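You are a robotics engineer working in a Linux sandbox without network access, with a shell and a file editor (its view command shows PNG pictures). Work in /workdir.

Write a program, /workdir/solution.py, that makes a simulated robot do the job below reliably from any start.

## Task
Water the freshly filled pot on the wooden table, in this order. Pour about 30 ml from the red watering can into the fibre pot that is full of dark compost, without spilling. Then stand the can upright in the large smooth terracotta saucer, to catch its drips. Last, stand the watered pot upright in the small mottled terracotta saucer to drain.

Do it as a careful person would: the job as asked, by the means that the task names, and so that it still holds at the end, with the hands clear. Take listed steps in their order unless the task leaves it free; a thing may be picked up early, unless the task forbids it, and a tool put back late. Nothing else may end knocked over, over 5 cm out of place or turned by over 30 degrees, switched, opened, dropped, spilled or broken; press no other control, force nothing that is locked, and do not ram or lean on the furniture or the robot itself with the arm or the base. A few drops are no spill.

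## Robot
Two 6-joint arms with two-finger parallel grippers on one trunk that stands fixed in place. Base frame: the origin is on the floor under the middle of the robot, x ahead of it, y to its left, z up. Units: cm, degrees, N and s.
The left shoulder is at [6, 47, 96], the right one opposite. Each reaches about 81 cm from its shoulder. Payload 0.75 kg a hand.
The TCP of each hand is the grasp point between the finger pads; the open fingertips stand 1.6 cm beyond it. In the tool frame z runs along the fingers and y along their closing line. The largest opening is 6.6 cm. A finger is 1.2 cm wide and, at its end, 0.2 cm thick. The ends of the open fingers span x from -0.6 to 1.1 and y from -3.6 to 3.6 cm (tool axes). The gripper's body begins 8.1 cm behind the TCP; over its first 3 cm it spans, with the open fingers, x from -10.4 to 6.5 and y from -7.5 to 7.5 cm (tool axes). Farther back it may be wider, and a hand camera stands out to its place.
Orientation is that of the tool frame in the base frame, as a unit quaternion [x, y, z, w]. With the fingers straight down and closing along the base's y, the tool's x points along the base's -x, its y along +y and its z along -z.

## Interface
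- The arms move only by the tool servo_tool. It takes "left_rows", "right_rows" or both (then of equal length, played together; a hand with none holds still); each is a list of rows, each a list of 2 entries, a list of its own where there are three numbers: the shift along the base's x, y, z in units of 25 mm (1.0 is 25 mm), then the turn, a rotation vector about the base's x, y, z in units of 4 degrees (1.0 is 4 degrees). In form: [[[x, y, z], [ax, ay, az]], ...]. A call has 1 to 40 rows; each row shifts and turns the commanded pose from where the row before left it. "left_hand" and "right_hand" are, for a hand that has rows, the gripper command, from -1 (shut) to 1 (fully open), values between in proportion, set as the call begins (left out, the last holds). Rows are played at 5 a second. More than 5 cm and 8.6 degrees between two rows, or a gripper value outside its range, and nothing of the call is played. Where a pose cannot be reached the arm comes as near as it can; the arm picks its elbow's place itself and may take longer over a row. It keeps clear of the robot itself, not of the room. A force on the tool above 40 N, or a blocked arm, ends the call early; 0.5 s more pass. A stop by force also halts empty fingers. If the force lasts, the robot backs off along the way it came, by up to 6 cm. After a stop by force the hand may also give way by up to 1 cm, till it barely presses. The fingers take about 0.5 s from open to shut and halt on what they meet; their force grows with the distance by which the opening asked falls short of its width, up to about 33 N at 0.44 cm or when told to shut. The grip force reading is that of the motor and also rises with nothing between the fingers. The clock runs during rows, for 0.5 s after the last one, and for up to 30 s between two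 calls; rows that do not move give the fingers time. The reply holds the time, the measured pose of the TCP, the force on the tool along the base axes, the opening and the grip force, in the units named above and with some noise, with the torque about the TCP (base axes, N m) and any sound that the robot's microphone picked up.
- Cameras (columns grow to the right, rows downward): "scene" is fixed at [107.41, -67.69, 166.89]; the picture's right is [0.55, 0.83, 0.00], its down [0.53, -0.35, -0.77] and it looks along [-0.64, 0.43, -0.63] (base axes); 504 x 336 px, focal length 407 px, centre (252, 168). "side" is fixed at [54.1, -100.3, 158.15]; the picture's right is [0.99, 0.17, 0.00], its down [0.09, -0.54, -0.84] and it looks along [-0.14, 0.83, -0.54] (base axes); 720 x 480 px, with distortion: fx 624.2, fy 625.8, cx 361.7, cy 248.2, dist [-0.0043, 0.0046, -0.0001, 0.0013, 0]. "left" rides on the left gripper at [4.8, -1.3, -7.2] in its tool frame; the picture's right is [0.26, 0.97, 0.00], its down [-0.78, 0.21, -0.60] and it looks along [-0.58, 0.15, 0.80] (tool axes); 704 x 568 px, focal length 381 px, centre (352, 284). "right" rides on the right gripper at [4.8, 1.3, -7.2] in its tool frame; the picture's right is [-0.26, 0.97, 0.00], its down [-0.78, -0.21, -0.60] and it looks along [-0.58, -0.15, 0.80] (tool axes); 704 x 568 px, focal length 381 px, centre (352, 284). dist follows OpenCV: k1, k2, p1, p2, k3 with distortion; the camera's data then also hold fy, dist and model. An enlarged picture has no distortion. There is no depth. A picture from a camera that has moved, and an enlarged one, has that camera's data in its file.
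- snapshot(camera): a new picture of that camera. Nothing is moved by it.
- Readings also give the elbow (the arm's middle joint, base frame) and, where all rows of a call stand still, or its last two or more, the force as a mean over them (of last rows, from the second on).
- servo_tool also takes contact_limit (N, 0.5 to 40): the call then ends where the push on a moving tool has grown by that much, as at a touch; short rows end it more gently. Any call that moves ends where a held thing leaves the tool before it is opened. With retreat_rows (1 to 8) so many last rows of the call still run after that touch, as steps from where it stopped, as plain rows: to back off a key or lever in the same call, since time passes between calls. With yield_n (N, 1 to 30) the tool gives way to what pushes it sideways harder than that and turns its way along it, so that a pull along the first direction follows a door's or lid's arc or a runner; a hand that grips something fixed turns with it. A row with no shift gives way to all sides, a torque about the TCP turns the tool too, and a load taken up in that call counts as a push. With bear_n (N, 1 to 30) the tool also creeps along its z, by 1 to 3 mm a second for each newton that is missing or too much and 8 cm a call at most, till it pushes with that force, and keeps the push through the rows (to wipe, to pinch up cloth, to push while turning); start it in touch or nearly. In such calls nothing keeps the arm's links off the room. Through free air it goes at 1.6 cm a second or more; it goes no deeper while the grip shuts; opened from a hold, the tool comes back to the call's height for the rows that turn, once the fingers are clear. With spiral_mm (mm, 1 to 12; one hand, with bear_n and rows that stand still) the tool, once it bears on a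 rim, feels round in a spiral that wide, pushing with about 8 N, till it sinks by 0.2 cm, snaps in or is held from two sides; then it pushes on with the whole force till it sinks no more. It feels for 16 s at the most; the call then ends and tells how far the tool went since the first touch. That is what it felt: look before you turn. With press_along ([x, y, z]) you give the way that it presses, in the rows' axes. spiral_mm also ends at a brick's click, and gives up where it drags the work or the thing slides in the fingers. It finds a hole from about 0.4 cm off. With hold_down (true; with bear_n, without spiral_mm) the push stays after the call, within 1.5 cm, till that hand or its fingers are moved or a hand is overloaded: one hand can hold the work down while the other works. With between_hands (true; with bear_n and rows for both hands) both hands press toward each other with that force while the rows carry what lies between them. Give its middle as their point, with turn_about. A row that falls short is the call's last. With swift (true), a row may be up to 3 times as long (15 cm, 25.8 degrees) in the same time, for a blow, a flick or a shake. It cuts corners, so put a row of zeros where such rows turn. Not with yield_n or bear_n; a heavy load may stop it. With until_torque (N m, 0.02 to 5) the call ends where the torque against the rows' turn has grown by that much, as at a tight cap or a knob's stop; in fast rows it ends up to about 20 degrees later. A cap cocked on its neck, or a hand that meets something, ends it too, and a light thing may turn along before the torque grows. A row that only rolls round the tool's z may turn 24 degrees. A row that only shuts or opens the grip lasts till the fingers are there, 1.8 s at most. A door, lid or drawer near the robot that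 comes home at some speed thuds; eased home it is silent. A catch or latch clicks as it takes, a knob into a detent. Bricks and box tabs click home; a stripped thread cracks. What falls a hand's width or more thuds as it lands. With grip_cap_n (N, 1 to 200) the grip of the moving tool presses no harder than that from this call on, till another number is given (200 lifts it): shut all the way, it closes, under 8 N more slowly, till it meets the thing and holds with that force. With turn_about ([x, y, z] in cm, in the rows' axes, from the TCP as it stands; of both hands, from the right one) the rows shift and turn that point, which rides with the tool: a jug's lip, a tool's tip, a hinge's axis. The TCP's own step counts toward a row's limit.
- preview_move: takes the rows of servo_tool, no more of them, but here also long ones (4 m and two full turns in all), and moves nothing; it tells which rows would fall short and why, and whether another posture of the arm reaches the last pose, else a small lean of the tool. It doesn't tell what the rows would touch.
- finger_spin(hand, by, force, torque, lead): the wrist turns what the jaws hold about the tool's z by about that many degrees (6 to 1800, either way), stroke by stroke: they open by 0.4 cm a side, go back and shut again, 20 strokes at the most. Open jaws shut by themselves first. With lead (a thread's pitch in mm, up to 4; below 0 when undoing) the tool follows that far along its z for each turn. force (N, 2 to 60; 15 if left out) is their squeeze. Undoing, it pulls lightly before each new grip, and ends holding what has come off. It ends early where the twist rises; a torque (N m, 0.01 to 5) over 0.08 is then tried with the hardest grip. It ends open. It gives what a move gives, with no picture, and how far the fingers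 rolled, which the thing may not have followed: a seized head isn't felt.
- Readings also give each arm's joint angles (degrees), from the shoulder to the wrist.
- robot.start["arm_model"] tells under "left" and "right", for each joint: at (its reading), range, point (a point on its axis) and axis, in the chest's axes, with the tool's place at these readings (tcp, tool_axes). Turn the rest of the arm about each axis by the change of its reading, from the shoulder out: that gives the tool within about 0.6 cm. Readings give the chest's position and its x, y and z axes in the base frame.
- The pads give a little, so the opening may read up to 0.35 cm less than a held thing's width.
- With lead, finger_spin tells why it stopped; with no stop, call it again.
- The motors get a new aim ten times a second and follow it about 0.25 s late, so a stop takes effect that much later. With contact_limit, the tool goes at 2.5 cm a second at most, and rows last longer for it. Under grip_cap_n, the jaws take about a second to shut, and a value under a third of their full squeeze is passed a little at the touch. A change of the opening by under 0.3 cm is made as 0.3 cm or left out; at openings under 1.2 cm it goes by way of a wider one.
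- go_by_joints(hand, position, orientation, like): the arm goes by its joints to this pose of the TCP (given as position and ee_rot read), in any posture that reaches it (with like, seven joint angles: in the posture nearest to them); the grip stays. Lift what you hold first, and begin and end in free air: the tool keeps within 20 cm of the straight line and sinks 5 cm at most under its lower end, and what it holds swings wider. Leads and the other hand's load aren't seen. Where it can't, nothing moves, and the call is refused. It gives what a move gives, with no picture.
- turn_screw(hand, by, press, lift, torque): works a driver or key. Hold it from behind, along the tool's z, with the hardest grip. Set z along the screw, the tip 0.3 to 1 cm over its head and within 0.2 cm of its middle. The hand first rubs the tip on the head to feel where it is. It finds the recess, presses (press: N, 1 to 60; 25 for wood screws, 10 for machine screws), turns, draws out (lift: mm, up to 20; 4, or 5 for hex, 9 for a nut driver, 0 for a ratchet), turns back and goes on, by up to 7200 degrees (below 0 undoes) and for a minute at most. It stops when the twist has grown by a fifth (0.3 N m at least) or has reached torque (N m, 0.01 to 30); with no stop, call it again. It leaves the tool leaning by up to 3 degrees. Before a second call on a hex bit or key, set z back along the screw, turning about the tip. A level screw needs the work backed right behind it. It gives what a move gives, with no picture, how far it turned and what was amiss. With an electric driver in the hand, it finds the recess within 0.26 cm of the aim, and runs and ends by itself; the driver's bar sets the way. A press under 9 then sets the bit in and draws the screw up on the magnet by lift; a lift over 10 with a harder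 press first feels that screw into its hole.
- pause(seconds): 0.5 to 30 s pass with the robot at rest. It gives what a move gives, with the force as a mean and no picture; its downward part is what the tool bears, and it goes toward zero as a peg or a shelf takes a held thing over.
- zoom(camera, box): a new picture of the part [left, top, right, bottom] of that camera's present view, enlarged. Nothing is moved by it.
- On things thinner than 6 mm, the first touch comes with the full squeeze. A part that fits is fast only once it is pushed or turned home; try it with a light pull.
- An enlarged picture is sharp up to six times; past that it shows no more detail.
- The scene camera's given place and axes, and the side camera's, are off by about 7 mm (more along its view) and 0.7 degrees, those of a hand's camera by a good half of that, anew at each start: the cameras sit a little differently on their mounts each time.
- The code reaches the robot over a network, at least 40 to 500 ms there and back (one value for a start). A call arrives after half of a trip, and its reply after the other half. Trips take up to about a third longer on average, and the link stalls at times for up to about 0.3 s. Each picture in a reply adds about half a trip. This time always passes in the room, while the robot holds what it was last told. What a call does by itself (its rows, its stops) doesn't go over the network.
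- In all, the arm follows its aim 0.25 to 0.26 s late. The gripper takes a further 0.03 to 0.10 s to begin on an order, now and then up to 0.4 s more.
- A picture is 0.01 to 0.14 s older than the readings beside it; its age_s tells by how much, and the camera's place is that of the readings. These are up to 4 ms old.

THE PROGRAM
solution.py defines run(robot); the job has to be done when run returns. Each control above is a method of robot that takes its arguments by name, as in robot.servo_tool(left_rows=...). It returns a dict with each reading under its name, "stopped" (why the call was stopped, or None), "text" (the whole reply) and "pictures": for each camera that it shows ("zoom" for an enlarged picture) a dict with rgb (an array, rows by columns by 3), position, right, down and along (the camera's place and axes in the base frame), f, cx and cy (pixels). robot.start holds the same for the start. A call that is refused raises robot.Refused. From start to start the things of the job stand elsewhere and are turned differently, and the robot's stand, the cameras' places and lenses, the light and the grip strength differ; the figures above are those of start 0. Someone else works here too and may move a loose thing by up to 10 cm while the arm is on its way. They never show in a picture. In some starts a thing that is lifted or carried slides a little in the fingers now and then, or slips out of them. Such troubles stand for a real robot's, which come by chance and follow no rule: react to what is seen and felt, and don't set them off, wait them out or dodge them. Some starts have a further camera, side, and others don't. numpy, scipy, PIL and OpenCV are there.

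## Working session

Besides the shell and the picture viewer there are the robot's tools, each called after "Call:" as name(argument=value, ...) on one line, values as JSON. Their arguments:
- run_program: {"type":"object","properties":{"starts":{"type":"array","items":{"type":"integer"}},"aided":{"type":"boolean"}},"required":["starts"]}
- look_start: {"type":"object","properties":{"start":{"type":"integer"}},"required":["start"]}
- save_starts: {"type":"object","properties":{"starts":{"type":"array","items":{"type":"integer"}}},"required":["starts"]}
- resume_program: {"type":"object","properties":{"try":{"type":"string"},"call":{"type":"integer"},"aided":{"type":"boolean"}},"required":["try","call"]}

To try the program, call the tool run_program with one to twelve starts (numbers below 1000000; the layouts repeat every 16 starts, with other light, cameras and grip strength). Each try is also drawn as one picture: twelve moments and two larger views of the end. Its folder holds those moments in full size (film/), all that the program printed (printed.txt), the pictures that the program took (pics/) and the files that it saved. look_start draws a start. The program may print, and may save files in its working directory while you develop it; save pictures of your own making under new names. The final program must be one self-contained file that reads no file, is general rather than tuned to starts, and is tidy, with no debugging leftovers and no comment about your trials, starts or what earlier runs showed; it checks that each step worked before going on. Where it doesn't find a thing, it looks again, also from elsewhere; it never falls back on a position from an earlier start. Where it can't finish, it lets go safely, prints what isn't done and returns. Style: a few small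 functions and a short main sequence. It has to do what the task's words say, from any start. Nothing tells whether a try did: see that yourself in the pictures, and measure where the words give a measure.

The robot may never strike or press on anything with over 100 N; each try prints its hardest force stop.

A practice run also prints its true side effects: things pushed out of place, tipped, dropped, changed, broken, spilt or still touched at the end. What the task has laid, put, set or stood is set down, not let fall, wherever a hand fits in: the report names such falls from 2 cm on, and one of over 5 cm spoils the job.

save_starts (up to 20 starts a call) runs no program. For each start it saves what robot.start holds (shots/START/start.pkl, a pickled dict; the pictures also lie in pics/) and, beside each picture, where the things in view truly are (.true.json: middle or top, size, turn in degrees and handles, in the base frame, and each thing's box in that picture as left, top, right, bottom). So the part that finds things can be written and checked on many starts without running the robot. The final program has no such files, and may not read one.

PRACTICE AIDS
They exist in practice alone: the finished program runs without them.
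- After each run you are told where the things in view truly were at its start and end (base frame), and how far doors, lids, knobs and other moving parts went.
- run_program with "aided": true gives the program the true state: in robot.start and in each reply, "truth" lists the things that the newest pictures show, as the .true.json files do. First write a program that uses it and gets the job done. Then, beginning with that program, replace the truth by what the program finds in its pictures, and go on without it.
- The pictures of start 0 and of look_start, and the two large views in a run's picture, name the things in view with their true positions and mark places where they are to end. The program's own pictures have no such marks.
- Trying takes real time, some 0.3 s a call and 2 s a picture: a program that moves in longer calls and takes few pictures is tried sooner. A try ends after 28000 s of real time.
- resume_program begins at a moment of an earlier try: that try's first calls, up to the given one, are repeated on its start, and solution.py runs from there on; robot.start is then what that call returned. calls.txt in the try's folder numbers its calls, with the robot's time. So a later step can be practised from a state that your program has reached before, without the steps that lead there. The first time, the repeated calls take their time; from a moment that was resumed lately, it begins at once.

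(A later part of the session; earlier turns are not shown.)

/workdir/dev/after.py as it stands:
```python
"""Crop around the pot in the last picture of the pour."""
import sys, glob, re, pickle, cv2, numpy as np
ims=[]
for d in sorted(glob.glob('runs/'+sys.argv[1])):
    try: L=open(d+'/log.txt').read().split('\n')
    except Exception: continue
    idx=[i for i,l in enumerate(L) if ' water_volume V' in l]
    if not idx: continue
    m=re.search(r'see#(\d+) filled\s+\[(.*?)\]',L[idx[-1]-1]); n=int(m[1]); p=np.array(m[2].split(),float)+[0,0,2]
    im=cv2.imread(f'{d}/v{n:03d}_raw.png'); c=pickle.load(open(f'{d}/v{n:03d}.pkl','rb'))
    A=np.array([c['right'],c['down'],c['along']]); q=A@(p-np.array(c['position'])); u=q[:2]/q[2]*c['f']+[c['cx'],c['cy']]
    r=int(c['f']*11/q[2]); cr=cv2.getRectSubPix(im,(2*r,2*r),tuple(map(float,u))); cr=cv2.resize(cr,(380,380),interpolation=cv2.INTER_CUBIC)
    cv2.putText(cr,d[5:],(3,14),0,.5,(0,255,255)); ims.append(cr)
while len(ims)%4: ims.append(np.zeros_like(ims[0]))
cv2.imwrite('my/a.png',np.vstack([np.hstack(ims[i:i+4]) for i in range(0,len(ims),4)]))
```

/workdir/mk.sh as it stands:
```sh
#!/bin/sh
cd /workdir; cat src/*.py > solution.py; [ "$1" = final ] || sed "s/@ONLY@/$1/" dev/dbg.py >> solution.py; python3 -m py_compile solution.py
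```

Call:
run_program(starts=[31340,48221,65550,77791,90016,123473,200034,250019,314164,400021,456790,500023])

```text
start 31340: the program ran to its end; ended at 240 s after 161 calls; force stops 0; side effects: none; picture: runs/041_start31340/film.png
truly, at the start (base frame, cm): small watering can middle [57.0, -25.3, 93.3], turned 90.0 degrees; filled fibre pot middle [53.7, 5.4, 89.5], turned 136.0 degrees; plant saucer middle [42.8, -19.7, 86.4], turned 7.0 degrees; plant saucer middle [53.8, 24.2, 86.0], turned 85.0 degrees; plant mister trigger middle [42.3, -89.5, 103.0], turned to -0.0 degrees (shut 0.0, open 20.0); wooden plant label middle [42.9, 19.6, 85.7], turned 165.0 degrees; wooden plant label middle [43.0, 19.6, 85.5], turned 165.0 degrees; wooden plant label middle [42.9, 19.6, 85.3], turned 165.0 degrees; wooden plant label middle [42.9, 19.6, 85.1], turned 166.0 degrees; plant mister middle [45.0, -88.0, 96.2], turned 30.0 degrees; bamboo tray middle [56.6, 5.4, 86.1], turned 92.0 degrees; wooden pot tamper middle [42.0, 35.0, 88.3], turned 90.0 degrees
truly, at the end (base frame, cm): small watering can middle [47.1, -20.6, 94.1], turned 171.0 degrees; filled fibre pot middle [53.6, 24.6, 88.5], turned 152.0 degrees; plant saucer middle [42.8, -19.7, 86.4], turned 7.0 degrees; plant saucer middle [53.8, 24.2, 86.0], turned 85.0 degrees; wooden pot tamper middle [42.0, 35.0, 88.3], turned 90.0 degrees; empty fibre pot middle [42.5, 45.0, 87.9], turned 150.0 degrees; kitchen roll middle [46.0, 61.0, 96.5], turned 90.0 degrees; wooden plant label middle [42.9, 19.6, 85.7], turned 165.0 degrees; wooden plant label middle [43.0, 19.6, 85.5], turned 165.0 degrees; wooden plant label middle [42.9, 19.6, 85.3], turned 165.0 degrees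; wooden plant label middle [42.9, 19.6, 85.1], turned 166.0 degrees; lid middle [56.5, 52.5, 90.6], turned 90.0 degrees; jar of coriander seed middle [56.5, 52.5, 87.9], turned 90.0 degrees; steel seed scoop middle [60.5, 33.5, 85.4], turned -5.0 degrees; empty fibre pot middle [66.5, -40.0, 87.9], turned 130.0 degrees
truly, parts that move: plant mister trigger turns from 0 (shut) to 20 (open) degrees: -0 at the start, -0 to -0 on the way, -0 at the end
 239.4 Done: 31 ml poured, and the can and the pot stand in their saucers.

start 48221: the program ran to its end; ended at 218 s after 156 calls; force stops 0; side effects: none; picture: runs/041_start48221/film.png
truly, at the start (base frame, cm): small watering can middle [62.0, -25.3, 93.3], turned 90.0 degrees; filled fibre pot middle [58.7, 5.4, 89.5], turned 136.0 degrees; plant saucer middle [48.8, -22.6, 86.4], turned -1.0 degrees; plant saucer middle [60.0, 23.0, 86.0], turned 90.0 degrees; wooden plant label middle [47.9, 19.6, 85.7], turned 165.0 degrees; wooden plant label middle [48.0, 19.6, 85.5], turned 165.0 degrees; wooden plant label middle [47.9, 19.6, 85.3], turned 165.0 degrees; wooden plant label middle [47.9, 19.6, 85.1], turned 166.0 degrees; plant mister middle [50.0, -88.0, 96.2], turned 30.0 degrees; wooden pot tamper middle [47.0, 35.0, 88.3], turned 90.0 degrees; bamboo tray middle [61.6, 5.4, 86.1], turned 92.0 degrees
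truly, at the end (base frame, cm): small watering can middle [53.1, -24.3, 94.1], turned 162.0 degrees; filled fibre pot middle [59.4, 22.7, 88.5], turned 165.0 degrees; plant saucer middle [48.8, -22.6, 86.4], turned -1.0 degrees; plant saucer middle [60.0, 23.0, 86.0], turned 90.0 degrees; wooden pot tamper middle [47.0, 35.0, 88.3], turned 90.0 degrees; empty fibre pot middle [47.5, 45.0, 87.9], turned 150.0 degrees; kitchen roll middle [51.0, 61.0, 96.5], turned 90.0 degrees; wooden plant label middle [47.9, 19.6, 85.7], turned 165.0 degrees; wooden plant label middle [48.0, 19.6, 85.5], turned 165.0 degrees; lid middle [61.5, 52.5, 90.6], turned 90.0 degrees; jar of coriander seed middle [61.5, 52.5, 87.9], turned 90.0 degrees; steel seed scoop middle [65.5, 33.5, 85.4], turned -5.0 degrees
 218.3 Done: 29 ml poured, and the can and the pot stand in their saucers.

start 65550: the program ran to its end; ended at 227 s after 161 calls; force stops 0; side effects: none; picture: runs/041_start65550/film.png
truly, at the start (base frame, cm): small watering can middle [62.0, -30.3, 93.3], turned 90.0 degrees; filled fibre pot middle [58.7, 0.4, 89.5], turned 136.0 degrees; plant saucer middle [46.1, -30.6, 86.4], turned -96.0 degrees; plant saucer middle [61.5, 19.9, 86.0], turned 97.0 degrees; wooden plant label middle [47.9, 14.6, 85.7], turned 165.0 degrees; wooden plant label middle [48.0, 14.6, 85.5], turned 165.0 degrees; wooden plant label middle [47.9, 14.6, 85.3], turned 165.0 degrees; wooden plant label middle [47.9, 14.6, 85.1], turned 166.0 degrees; wooden pot tamper middle [47.0, 30.0, 88.3], turned 90.0 degrees; plant mister middle [50.0, -93.0, 96.2], turned 30.0 degrees; empty fibre pot middle [47.5, 40.0, 87.9], turned 150.0 degrees; bamboo tray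 middle [61.6, 0.4, 86.1], turned 92.0 degrees
truly, at the end (base frame, cm): small watering can middle [49.5, -33.5, 94.1], turned 142.0 degrees; filled fibre pot middle [61.1, 20.3, 88.5], turned 124.0 degrees; plant saucer middle [46.1, -30.6, 86.4], turned -96.0 degrees; plant saucer middle [61.5, 19.9, 86.0], turned 97.0 degrees; empty fibre pot middle [47.5, 40.0, 87.9], turned 150.0 degrees; kitchen roll middle [51.0, 56.0, 96.5], turned 90.0 degrees; wooden pot tamper middle [47.0, 30.0, 88.3], turned 90.0 degrees; lid middle [61.5, 47.5, 90.6], turned 90.0 degrees; wooden plant label middle [47.9, 14.6, 85.7], turned 165.0 degrees; wooden plant label middle [48.0, 14.6, 85.5], turned 165.0 degrees; wooden plant label middle [47.9, 14.6, 85.3], turned 165.0 degrees; wooden plant label middle [47.9, 14.6, 85.1], turned 166.0 degrees; jar of coriander seed middle [61.5, 47.5, 87.9], turned 90.0 degrees
 227.4 Done: 29 ml poured, and the can and the pot stand in their saucers.

start 77791: the program ran to its end; ended at 298 s after 179 calls; force stops 0; side effects: none; picture: runs/041_start77791/film.png
truly, at the start (base frame, cm): small watering can middle [63.2, -20.8, 93.3], turned -66.0 degrees; filled fibre pot middle [53.7, 5.4, 89.5], turned 136.0 degrees; plant saucer middle [40.4, -28.5, 86.4], turned -90.0 degrees; plant saucer middle [56.2, 24.2, 86.0], turned -172.0 degrees; wooden plant label middle [42.9, 19.6, 85.7], turned 165.0 degrees; wooden plant label middle [43.0, 19.6, 85.5], turned 165.0 degrees; wooden plant label middle [42.9, 19.6, 85.3], turned 165.0 degrees; wooden plant label middle [42.9, 19.6, 85.1], turned 166.0 degrees; plant mister middle [45.0, -88.0, 96.2], turned 30.0 degrees; bamboo tray middle [56.6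, 5.4, 86.1], turned 92.0 degrees; wooden pot tamper middle [42.0, 35.0, 88.3], turned 90.0 degrees
truly, at the end (base frame, cm): small watering can middle [36.1, -27.6, 94.1], turned -14.0 degrees; filled fibre pot middle [56.0, 24.4, 88.5], turned 149.0 degrees; plant saucer middle [40.4, -28.5, 86.4], turned -90.0 degrees; plant saucer middle [56.2, 24.2, 86.0], turned -172.0 degrees; wooden pot tamper middle [42.0, 35.0, 88.3], turned 90.0 degrees; empty fibre pot middle [42.5, 45.0, 87.9], turned 150.0 degrees; kitchen roll middle [46.0, 61.0, 96.5], turned 90.0 degrees; wooden plant label middle [42.9, 19.6, 85.7], turned 165.0 degrees; wooden plant label middle [43.0, 19.6, 85.5], turned 165.0 degrees; wooden plant label middle [42.9, 19.6, 85.3], turned 165.0 degrees; lid middle [56.5, 52.5, 90.6], turned 90.0 degrees; wooden plant label middle [42.9, 19.6, 85.1], turned 166.0 degrees; jar of coriander seed middle [56.5, 52.5, 87.9], turned 90.0 degrees; steel seed scoop middle [60.5, 33.5, 85.4], turned -5.0 degrees; empty fibre pot middle [66.5, -40.0, 87.9], turned 130.0 degrees
 297.6 Done: 28 ml poured, and the can and the pot stand in their saucers.

start 90016: the program ran to its end; ended at 243 s after 165 calls; force stops 0; side effects: none; picture: runs/041_start90016/film.png
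truly, at the start (base frame, cm): small watering can middle [66.8, -15.3, 93.3], turned -114.0 degrees; filled fibre pot middle [58.7, 10.4, 89.5], turned 136.0 degrees; plant saucer middle [46.1, -28.2, 86.4], turned -178.0 degrees; plant saucer middle [58.6, 27.7, 86.0], turned -180.0 degrees; plant mister trigger middle [47.3, -84.5, 103.0], turned to -0.0 degrees (shut 0.0, open 20.0); plant mister middle [50.0, -83.0, 96.2], turned 30.0 degrees; wooden plant label middle [47.9, 24.6, 85.7], turned 165.0 degrees; wooden plant label middle [48.0, 24.6, 85.5], turned 165.0 degrees; wooden plant label middle [47.9, 24.6, 85.3], turned 165.0 degrees; wooden plant label middle [47.9, 24.6, 85.1], turned 166.0 degrees; wooden pot tamper middle [47.0, 40.0, 88.3], turned 90.0 degrees; bamboo tray middle [61.6, 10.4, 86.1], turned 92.0 degrees
truly, at the end (base frame, cm): small watering can middle [46.3, -24.0, 94.1], turned -85.0 degrees; filled fibre pot middle [58.7, 27.9, 88.5], turned 152.0 degrees; plant saucer middle [46.1, -28.2, 86.4], turned -178.0 degrees; plant saucer middle [58.6, 27.7, 86.0], turned -180.0 degrees; wooden pot tamper middle [47.0, 40.0, 88.3], turned 90.0 degrees; empty fibre pot middle [47.5, 50.0, 87.9], turned 150.0 degrees; wooden plant label middle [47.9, 24.6, 85.7], turned 165.0 degrees; wooden plant label middle [48.0, 24.6, 85.5], turned 165.0 degrees; wooden plant label middle [47.9, 24.6, 85.3], turned 165.0 degrees; wooden plant label middle [47.9, 24.6, 85.1], turned 166.0 degrees; kitchen roll middle [51.0, 66.0, 96.5], turned 90.0 degrees; lid middle [61.5, 57.5, 90.6], turned 90.0 degrees; steel seed scoop middle [65.5, 38.5, 85.4], turned -5.0 degrees
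truly, parts that move: plant mister trigger turns from 0 (shut) to 20 (open) degrees: -0 at the start, -0 to -0 on the way, -0 at the end
 243.3 Done: 30 ml poured, and the can and the pot stand in their saucers.

start 123473: the program ran to its end; ended at 231 s after 158 calls; force stops 0; side effects: none; picture: runs/041_start123473/film.png
truly, at the start (base frame, cm): small watering can middle [56.5, -13.9, 93.3], turned 107.0 degrees; filled fibre pot middle [48.7, 10.4, 89.5], turned 136.0 degrees; plant saucer middle [38.4, -19.8, 86.4], turned 90.0 degrees; plant saucer middle [51.5, 29.1, 86.0], turned -3.0 degrees; plant mister trigger middle [37.3, -84.5, 103.0], turned to -0.0 degrees (shut 0.0, open 20.0); wooden plant label middle [37.9, 24.6, 85.7], turned 165.0 degrees; wooden plant label middle [38.0, 24.6, 85.5], turned 165.0 degrees; wooden plant label middle [37.9, 24.6, 85.3], turned 165.0 degrees; wooden plant label middle [37.9, 24.6, 85.1], turned 166.0 degrees; plant mister middle [40.0, -83.0, 96.2], turned 30.0 degrees; bamboo tray middle [51.6, 10.4, 86.1], turned 92.0 degrees; wooden pot tamper middle [37.0, 40.0, 88.3], turned 90.0 degrees; empty fibre pot middle [37.5, 50.0, 87.9], turned 150.0 degrees; steel seed scoop middle [55.5, 38.5, 85.4], turned -5.0 degrees; bowl of vermiculite middle [57.0, -80.0, 87.5], turned 90.0 degrees
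truly, at the end (base frame, cm): small watering can middle [42.6, -20.9, 94.1], turned 166.0 degrees; filled fibre pot middle [51.2, 28.8, 88.5], turned 151.0 degrees; plant saucer middle [38.4, -19.8, 86.4], turned 90.0 degrees; plant saucer middle [51.5, 29.1, 86.0], turned -3.0 degrees; wooden pot tamper middle [37.0, 40.0, 88.3], turned 90.0 degrees; empty fibre pot middle [37.5, 50.0, 87.9], turned 150.0 degrees; wooden plant label middle [37.9, 24.6, 85.7], turned 165.0 degrees; wooden plant label middle [38.0, 24.6, 85.5], turned 165.0 degrees; wooden plant label middle [37.9, 24.6, 85.3], turned 165.0 degrees; wooden plant label middle [37.9, 24.6, 85.1], turned 166.0 degrees; kitchen roll middle [41.0, 66.0, 96.5], turned 90.0 degrees; lid middle [51.5, 57.5, 90.6], turned 90.0 degrees; steel seed scoop middle [55.5, 38.5, 85.4], turned -5.0 degrees; empty fibre pot middle [61.5, -35.0, 87.9], turned 130.0 degrees; jar of coriander seed middle [51.5, 57.5, 87.9], turned 90.0 degrees; plant label marked coriander middle [61.0, 50.0, 85.1], turned 102.0 degrees
truly, parts that move: plant mister trigger turns from 0 (shut) to 20 (open) degrees: -0 at the start, -0 to -0 on the way, -0 at the end
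 230.8 Done: 32 ml poured, and the can and the pot stand in their saucers.

start 200034: the program ran to its end; ended at 229 s after 170 calls; force stops 0; side effects: none; picture: runs/041_start200034/film.png
truly, at the start (base frame, cm): small watering can middle [66.9, -24.9, 93.3], turned -85.0 degrees; filled fibre pot middle [53.7, 0.5, 89.5], turned 136.0 degrees; plant saucer middle [42.4, -20.1, 86.4], turned 164.0 degrees; plant saucer middle [57.3, 19.3, 86.0], turned -164.0 degrees; wooden plant label middle [42.9, 14.6, 85.7], turned 165.0 degrees; wooden plant label middle [43.0, 14.6, 85.5], turned 165.0 degrees; wooden plant label middle [42.9, 14.6, 85.3], turned 165.0 degrees; wooden plant label middle [42.9, 14.6, 85.1], turned 166.0 degrees; plant mister trigger middle [42.4, -94.5, 103.0], turned to -0.0 degrees (shut 0.0, open 20.0); wooden pot tamper middle [42.0, 30.0, 88.3], turned 90.0 degrees; plant mister middle [45.0, -93.0, 96.2], turned 30.0 degrees; bamboo tray middle [56.6, 0.5, 86.1], turned 92.0 degrees; empty fibre pot middle [42.5, 40.0, 87.9], turned 150.0 degrees
truly, at the end (base frame, cm): small watering can middle [38.4, -19.3, 94.1], turned -15.0 degrees; filled fibre pot middle [57.4, 19.3, 88.5], turned 153.0 degrees; plant saucer middle [42.4, -20.1, 86.4], turned 164.0 degrees; plant saucer middle [57.3, 19.3, 86.0], turned -164.0 degrees; kitchen roll middle [46.0, 56.0, 96.5], turned 90.0 degrees; empty fibre pot middle [42.5, 40.0, 87.9], turned 150.0 degrees; wooden pot tamper middle [42.0, 30.0, 88.3], turned 90.0 degrees; lid middle [56.5, 47.5, 90.6], turned 90.0 degrees; jar of coriander seed middle [56.5, 47.5, 87.9], turned 90.0 degrees; wooden plant label middle [42.9, 14.6, 85.7], turned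 165.0 degrees; wooden plant label middle [43.0, 14.6, 85.5], turned 165.0 degrees; wooden plant label middle [42.9, 14.6, 85.1], turned 166.0 degrees; steel seed scoop middle [60.5, 28.5, 85.4], turned -5.0 degrees
truly, parts that move: plant mister trigger turns from 0 (shut) to 20 (open) degrees: -0 at the start, -0 to -0 on the way, -0 at the end
 228.6 Done: 30 ml poured, and the can and the pot stand in their saucers.

start 250019: the program ran to its end; ended at 244 s after 170 calls; force stops 0; side effects: none; picture: runs/041_start250019/film.png
truly, at the start (base frame, cm): small watering can middle [62.0, -25.3, 93.3], turned 90.0 degrees; filled fibre pot middle [58.7, 5.5, 89.5], turned 136.0 degrees; plant saucer middle [46.9, -25.2, 86.4], turned 77.0 degrees; plant saucer middle [61.5, 24.6, 86.0], turned 8.0 degrees; wooden plant label middle [47.9, 19.6, 85.7], turned 165.0 degrees; wooden plant label middle [48.0, 19.6, 85.5], turned 165.0 degrees; wooden plant label middle [47.9, 19.6, 85.3], turned 165.0 degrees; wooden plant label middle [47.9, 19.6, 85.1], turned 166.0 degrees; plant mister middle [50.0, -88.0, 96.2], turned 30.0 degrees; wooden pot tamper middle [47.0, 35.0, 88.3], turned 90.0 degrees; bamboo tray middle [61.6, 5.5, 86.1], turned 92.0 degrees
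truly, at the end (base frame, cm): small watering can middle [51.0, -26.0, 94.1], turned 166.0 degrees; filled fibre pot middle [61.2, 24.5, 88.5], turned 167.0 degrees; plant saucer middle [46.9, -25.2, 86.4], turned 77.0 degrees; plant saucer middle [61.5, 24.6, 86.0], turned 8.0 degrees; wooden pot tamper middle [47.0, 35.0, 88.3], turned 90.0 degrees; empty fibre pot middle [47.5, 45.0, 87.9], turned 150.0 degrees; kitchen roll middle [51.0, 61.0, 96.5], turned 90.0 degrees; wooden plant label middle [47.9, 19.6, 85.7], turned 165.0 degrees; lid middle [61.5, 52.5, 90.6], turned 90.0 degrees; jar of coriander seed middle [61.5, 52.5, 87.9], turned 90.0 degrees; steel seed scoop middle [65.5, 33.5, 85.4], turned -5.0 degrees
 244.4 Done: 32 ml poured, and the can and the pot stand in their saucers.

start 314164: the program ran to its end; ended at 252 s after 170 calls; force stops 0; side effects: none; picture: runs/041_start314164/film.png
truly, at the start (base frame, cm): small watering can middle [57.0, -25.3, 93.3], turned 90.0 degrees; filled fibre pot middle [53.7, 5.4, 89.5], turned 136.0 degrees; plant saucer middle [42.4, -19.8, 86.4], turned 99.0 degrees; plant saucer middle [60.2, 25.3, 86.0], turned 92.0 degrees; plant mister trigger middle [42.3, -89.5, 103.0], turned to -0.0 degrees (shut 0.0, open 20.0); wooden plant label middle [42.9, 19.6, 85.7], turned 165.0 degrees; wooden plant label middle [43.0, 19.6, 85.5], turned 165.0 degrees; wooden plant label middle [42.9, 19.6, 85.3], turned 165.0 degrees; wooden plant label middle [42.9, 19.6, 85.1], turned 166.0 degrees; plant mister middle [45.0, -88.0, 96.2], turned 30.0 degrees; wooden pot tamper middle [42.0, 35.0, 88.3], turned 90.0 degrees; bamboo tray middle [56.6, 5.4, 86.1], turned 92.0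 degrees
truly, at the end (base frame, cm): small watering can middle [46.7, -20.9, 94.1], turned 167.0 degrees; filled fibre pot middle [60.4, 25.5, 88.5], turned 151.0 degrees; plant saucer middle [42.4, -19.8, 86.4], turned 99.0 degrees; plant saucer middle [60.2, 25.3, 86.0], turned 92.0 degrees; wooden pot tamper middle [42.0, 35.0, 88.3], turned 90.0 degrees; empty fibre pot middle [42.5, 45.0, 87.9], turned 150.0 degrees; kitchen roll middle [46.0, 61.0, 96.5], turned 90.0 degrees; wooden plant label middle [42.9, 19.6, 85.7], turned 165.0 degrees; wooden plant label middle [43.0, 19.6, 85.5], turned 165.0 degrees; wooden plant label middle [42.9, 19.6, 85.3], turned 165.0 degrees; wooden plant label middle [42.9, 19.6, 85.1], turned 166.0 degrees; lid middle [56.5, 52.5, 90.6], turned 90.0 degrees; jar of coriander seed middle [56.5, 52.5, 87.9], turned 90.0 degrees; steel seed scoop middle [60.5, 33.5, 85.4], turned -5.0 degrees; empty fibre pot middle [66.5, -40.0, 87.9], turned 130.0 degrees
truly, parts that move: plant mister trigger turns from 0 (shut) to 20 (open) degrees: -0 at the start, -0 to -0 on the way, -0 at the end
 251.5 Done: 29 ml poured, and the can and the pot stand in their saucers.

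start 400021: the program ran to its end; ended at 243 s after 174 calls; force stops 0; side effects: none; picture: runs/041_start400021/film.png
truly, at the start (base frame, cm): small watering can middle [60.1, -20.5, 93.3], turned 103.0 degrees; filled fibre pot middle [53.7, 5.4, 89.5], turned 136.0 degrees; plant saucer middle [42.6, -13.9, 86.4], turned 175.0 degrees; plant saucer middle [55.0, 23.0, 86.0], turned 90.0 degrees; plant mister trigger middle [42.3, -89.5, 103.0], turned to -0.0 degrees (shut 0.0, open 20.0); wooden plant label middle [42.9, 19.6, 85.7], turned 165.0 degrees; wooden plant label middle [43.0, 19.6, 85.5], turned 165.0 degrees; wooden plant label middle [42.9, 19.6, 85.3], turned 165.0 degrees; wooden plant label middle [42.9, 19.6, 85.1], turned 166.0 degrees; plant mister middle [45.0, -88.0, 96.2], turned 30.0 degrees; bamboo tray middle [56.6, 5.4, 86.1], turned 92.0 degrees; wooden pot tamper middle [42.0, 35.0, 88.3], turned 90.0 degrees
truly, at the end (base frame, cm): small watering can middle [46.9, -14.9, 94.1], turned 171.0 degrees; filled fibre pot middle [54.9, 23.6, 88.5], turned 138.0 degrees; plant saucer middle [42.6, -13.9, 86.4], turned 175.0 degrees; plant saucer middle [55.0, 23.0, 86.0], turned 90.0 degrees; wooden pot tamper middle [42.0, 35.0, 88.3], turned 90.0 degrees; empty fibre pot middle [42.5, 45.0, 87.9], turned 150.0 degrees; kitchen roll middle [46.0, 61.0, 96.5], turned 90.0 degrees; wooden plant label middle [42.9, 19.6, 85.7], turned 165.0 degrees; wooden plant label middle [43.0, 19.6, 85.5], turned 165.0 degrees; wooden plant label middle [42.9, 19.6, 85.3], turned 165.0 degrees; wooden plant label middle [42.9, 19.6, 85.1], turned 166.0 degrees; lid middle [56.5, 52.5, 90.6], turned 90.0 degrees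; jar of coriander seed middle [56.5, 52.5, 87.9], turned 90.0 degrees; steel seed scoop middle [60.5, 33.5, 85.4], turned -5.0 degrees; empty fibre pot middle [66.5, -40.0, 87.9], turned 130.0 degrees
truly, parts that move: plant mister trigger turns from 0 (shut) to 20 (open) degrees: -0 at the start, -0 to -0 on the way, -0 at the end
 243.0 Done: 31 ml poured, and the can and the pot stand in their saucers.

start 456790: the program ran to its end; ended at 284 s after 170 calls; force stops 0; side effects: none; picture: runs/041_start456790/film.png
truly, at the start (base frame, cm): small watering can middle [62.0, -30.3, 93.3], turned 90.0 degrees; filled fibre pot middle [58.7, 0.5, 89.5], turned 136.0 degrees; plant saucer middle [46.5, -32.6, 86.4], turned 176.0 degrees; plant saucer middle [64.1, 18.8, 86.0], turned -156.0 degrees; wooden plant label middle [47.9, 14.6, 85.7], turned 165.0 degrees; wooden plant label middle [48.0, 14.6, 85.5], turned 165.0 degrees; wooden plant label middle [47.9, 14.6, 85.3], turned 165.0 degrees; wooden plant label middle [47.9, 14.6, 85.1], turned 166.0 degrees; plant mister trigger middle [47.4, -94.5, 103.0], turned to -0.0 degrees (shut 0.0, open 20.0); wooden pot tamper middle [47.0, 30.0, 88.3], turned 90.0 degrees; plant mister middle [50.0, -93.0, 96.2], turned 30.0 degrees; bamboo tray middle [61.6, 0.5, 86.1], turned 92.0 degrees
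truly, at the end (base frame, cm): small watering can middle [50.3, -35.1, 94.1], turned 147.0 degrees; filled fibre pot middle [63.4, 18.6, 88.5], turned 122.0 degrees; plant saucer middle [46.5, -32.6, 86.4], turned 176.0 degrees; plant saucer middle [64.1, 18.8, 86.0], turned -156.0 degrees; kitchen roll middle [51.0, 56.0, 96.5], turned 90.0 degrees; empty fibre pot middle [47.5, 40.0, 87.9], turned 150.0 degrees; wooden pot tamper middle [47.0, 30.0, 88.3], turned 90.0 degrees; lid middle [61.5, 47.5, 90.6], turned 90.0 degrees; wooden plant label middle [47.9, 14.6, 85.7], turned 165.0 degrees; jar of coriander seed middle [61.5, 47.5, 87.9], turned 90.0 degrees
truly, parts that move: plant mister trigger turns from 0 (shut) to 20 (open) degrees: -0 at the start, -0 to -0 on the way, -0 at the end
 284.0 Done: 29 ml poured, and the can and the pot stand in their saucers.

start 500023: the program ran to its end; ended at 249 s after 171 calls; force stops 0; side effects: none; picture: runs/041_start500023/film.png
truly, at the start (base frame, cm): small watering can middle [57.0, -20.3, 93.3], turned 90.0 degrees; filled fibre pot middle [53.7, 10.4, 89.5], turned 136.0 degrees; plant saucer middle [41.8, -17.6, 86.4], turned -83.0 degrees; plant saucer middle [61.6, 30.6, 86.0], turned -95.0 degrees; plant mister trigger middle [42.3, -84.5, 103.0], turned to -0.0 degrees (shut 0.0, open 20.0); wooden plant label middle [42.9, 24.6, 85.7], turned 165.0 degrees; wooden plant label middle [43.0, 24.6, 85.5], turned 165.0 degrees; wooden plant label middle [42.9, 24.6, 85.3], turned 165.0 degrees; wooden plant label middle [42.9, 24.6, 85.1], turned 166.0 degrees; plant mister middle [45.0, -83.0, 96.2], turned 30.0 degrees; wooden pot tamper middle [42.0, 40.0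, 88.3], turned 90.0 degrees; bamboo tray middle [56.6, 10.4, 86.1], turned 92.0 degrees; empty fibre pot middle [42.5, 50.0, 87.9], turned 150.0 degrees
truly, at the end (base frame, cm): small watering can middle [46.1, -18.5, 94.1], turned 165.0 degrees; filled fibre pot middle [61.6, 30.8, 88.5], turned 150.0 degrees; plant saucer middle [41.8, -17.6, 86.4], turned -83.0 degrees; plant saucer middle [61.6, 30.6, 86.0], turned -95.0 degrees; wooden pot tamper middle [42.0, 40.0, 88.3], turned 90.0 degrees; empty fibre pot middle [42.5, 50.0, 87.9], turned 150.0 degrees; wooden plant label middle [42.9, 24.6, 85.7], turned 165.0 degrees; kitchen roll middle [46.0, 66.0, 96.5], turned 90.0 degrees; lid middle [56.5, 57.5, 90.6], turned 90.0 degrees; steel seed scoop middle [60.5, 38.5, 85.4], turned -5.0 degrees; jar of coriander seed middle [56.5, 57.5, 87.9], turned 90.0 degrees; empty fibre pot middle [66.5, -35.0, 87.9], turned 130.0 degrees
truly, parts that move: plant mister trigger turns from 0 (shut) to 20 (open) degrees: -0 at the start, -0 to -0 on the way, -0 at the end
 248.5 Done: 29 ml poured, and the can and the pot stand in their saucers.
```

```bash
cd /workdir && python3 dev/after.py '041*'; for d in runs/041_start77791 runs/041_start456790; do echo $d; grep -E "burst|steady_volume|levelled|first_look|pick" $d/log.txt | cut -c1-170; done
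```

```text
runs/041_start77791
  53.5 pick width 0.68 force 32.7 tool in thing [-2.74 -0.48 15.77] ypr [180.   17.3 -89.8] bias [ 0.    0.   -0.98] ypr [0.  2.4 2.7] mount [ 0.08 -0.25  0.23] 1.00
  69.2 first_look up [0.03 0.04 1.  ] lean 0.6 own False
  89.9 first_look up [0.04 0.04 1.  ] lean 1.2 own False
  89.9 levelled by 0.0
  98.0 steady_volume 261.1 lip [-2.39 -0.1  10.91]
 111.2 burst rest 24.5 tilt 33.4 s 1.60 poured~ 12.0
 111.2 steady_volume 256.9 lip [-2.3   0.23  9.72]
 121.5 burst rest 24.5 tilt 33.6 s 3.00 poured~ 11.2
 121.5 steady_volume 257.3 lip [-2.23  0.32  9.94]
 133.2 burst rest 24.5 tilt 34.4 s 3.00 poured~ 10.8
 133.2 steady_volume 244.8 lip [-2.29  0.34 10.3 ]
 147.2 burst rest 24.5 tilt 34.9 s 1.93 poured~ 24.8
 147.2 steady_volume 236.9 lip [-2.37  0.27  9.7 ]
 157.2 burst rest 24.5 tilt 35.2 s 0.94 poured~ 28.8
 157.2 steady_volume 232.6 lip [-2.23  0.32 10.21]
 184.6 first_look up [0.05 0.03 1.  ] lean 1.0 own False
 260.4 pick width 4.69 force 5.1 tool in thing [-0.09 -0.16  3.44] ypr [ 179.7   48.3 -179.9] bias [ 0.    0.   -0.13] ypr [-0.   1.  -2.2] mount [-0.56  0.08  0.6 ] 1.00
 266.0 first_look up [0.01 0.04 1.  ] lean 0.3 own False
runs/041_start456790
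  50.2 pick width 0.71 force 27.7 tool in thing [-3.03  0.31 15.97] ypr [  0.3 -15.6 -89.8] bias [ 0.    0.   -0.37] ypr [-0.   0.5 -0.5] mount [-0.13 -0.19 -0.11] 1.00
  69.0 first_look up [0.08 0.03 1.  ] lean 0.5 own False
  82.0 first_look up [0.08 0.02 1.  ] lean 0.0 own False
  82.0 levelled by 0.0
  88.9 steady_volume 259.9 lip [-2.22  0.15 10.24]
  99.1 burst rest 24.6 tilt 33.5 s 1.60 poured~ 12.0
  99.1 steady_volume 259.5 lip [-2.31  0.11 10.87]
 112.2 burst rest 24.6 tilt 34.3 s 1.60 poured~ 12.4
 112.2 steady_volume 255.5 lip [-2.37  0.01 10.43]
 120.9 burst rest 24.6 tilt 34.5 s 1.60 poured~ 16.4
 120.9 steady_volume 252.8 lip [-2.35  0.12 10.56]
 129.6 burst rest 24.6 tilt 35.5 s 1.60 poured~ 19.2
 129.6 steady_volume 246.4 lip [-2.36  0.14 10.37]
 139.5 burst rest 24.6 tilt 35.7 s 2.74 poured~ 23.4
 139.5 steady_volume 233.7 lip [-2.3   0.01 10.74]
 147.5 burst rest 24.6 tilt 36.1 s 0.49 poured~ 29.8
 147.5 steady_volume 231.3 lip [-2.22  0.17 10.57]
 172.6 first_look up [0.09 0.   1.  ] lean 0.3 own False
 242.8 pick width 4.86 force 5.7 tool in thing [-0.08  0.29  3.47] ypr [150.2  48.2 180. ] bias [ 0.    0.   -0.82] ypr [ 0.   3.7 -2.1] mount [ 0.16 -0.23  0.11] 1.00
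 248.8 first_look up [0.07 0.02 1.  ] lean 1.3 own False
```

View /workdir/my/a.png

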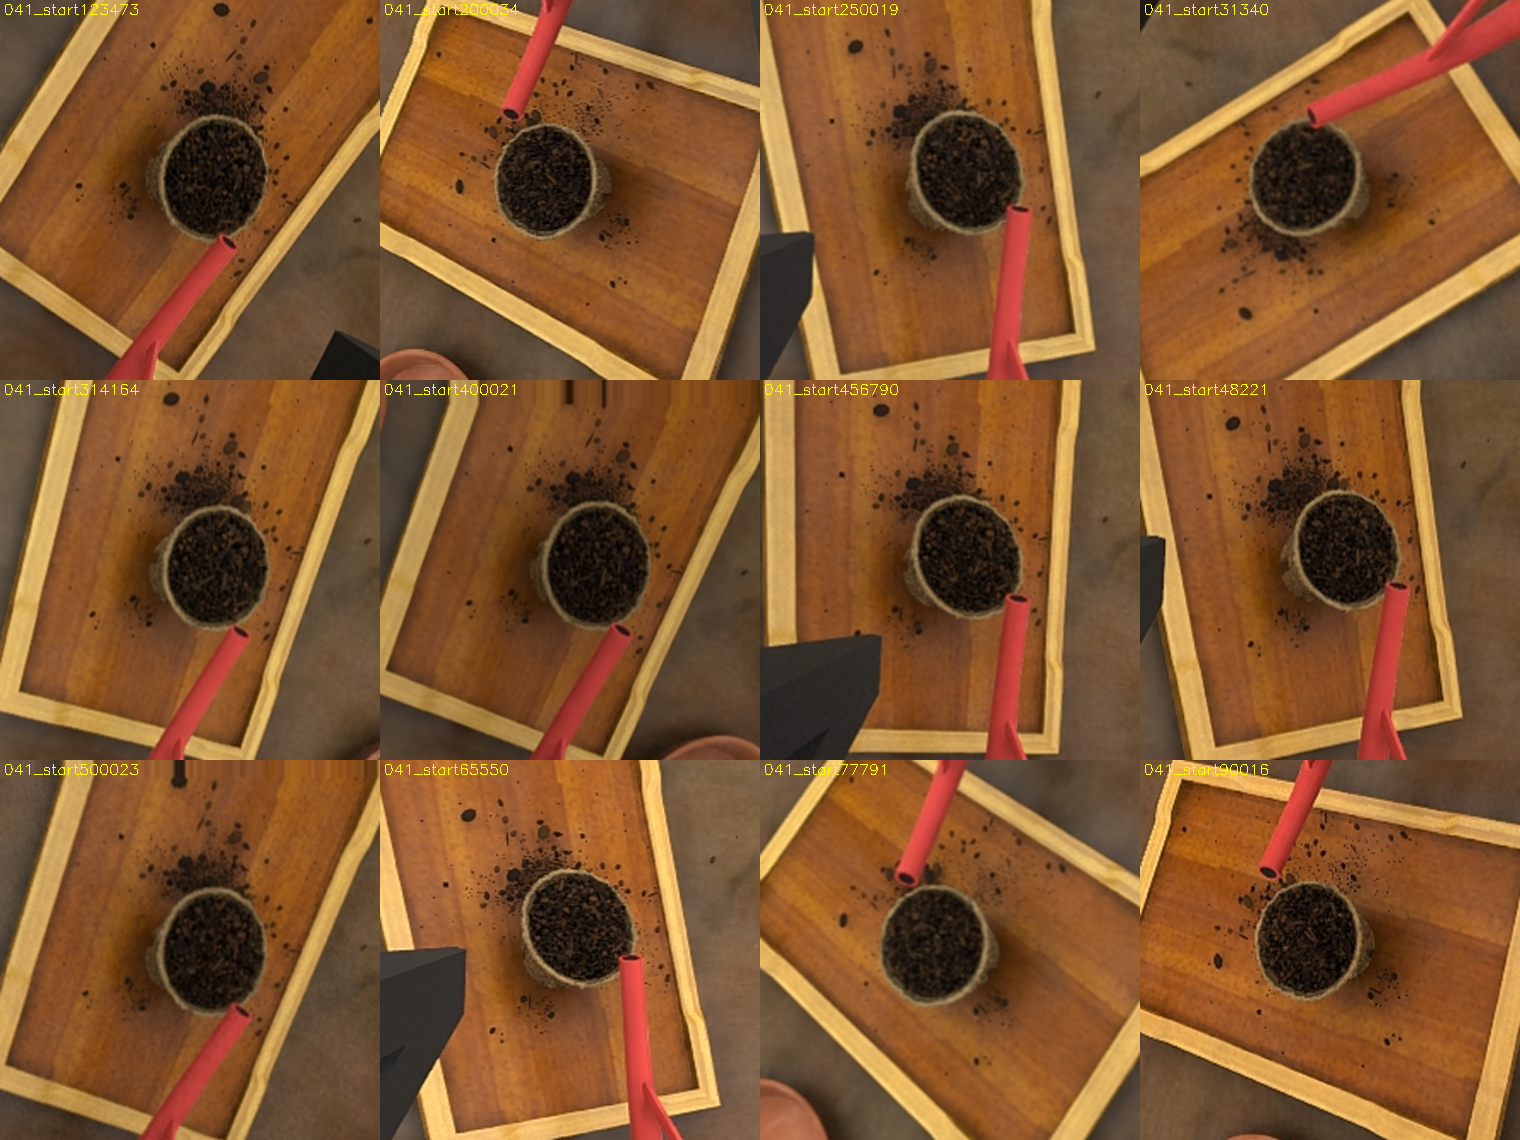

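```bash
cd /workdir && cp -r src /tmp/src_041 && ./mk.sh final && wc -l solution.py && (python3 -m pyflakes solution.py 2>&1 | head); grep -n -i -E "open\(|pickle|imwrite|imread|truth|debug|start [0-9]|trial|TODO" solution.py; awk 'length>120' solution.py | wc -l; tail -22 solution.py; md5sum solution.py
```

```text
1355 solution.py
python3.13: No module named pyflakes
0
        except FAILURES as setback:
            trouble = setback
            print(f'Setback: {trouble}.')
            with contextlib.suppress(*FAILURES):
                (put_back if job.setbacks in (2, 4) else go_back)(job)
    return trouble


def run(robot):
    job = Job(robot)
    steps = [('finding the things', survey),
             ('watering the pot', water_pot),
             ('standing the can in the large saucer', stand_can),
             ('standing the pot in the small saucer', stand_pot)]
    for number, (_, step) in enumerate(steps):
        trouble = attempt(job, step)
        attempt(job, put_back if trouble else withdraw)
        if trouble:
            undone = ', '.join(name for name, _ in steps[number:])
            print(f'Not done, as {trouble}: {undone}. About {job.poured:.0f} ml were poured.')
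            return
    print(f'Done: {job.poured:.0f} ml poured, and the can and the pot stand in their saucers.')
c6146b0e7e58215d501ed5dde6532405  solution.py
```

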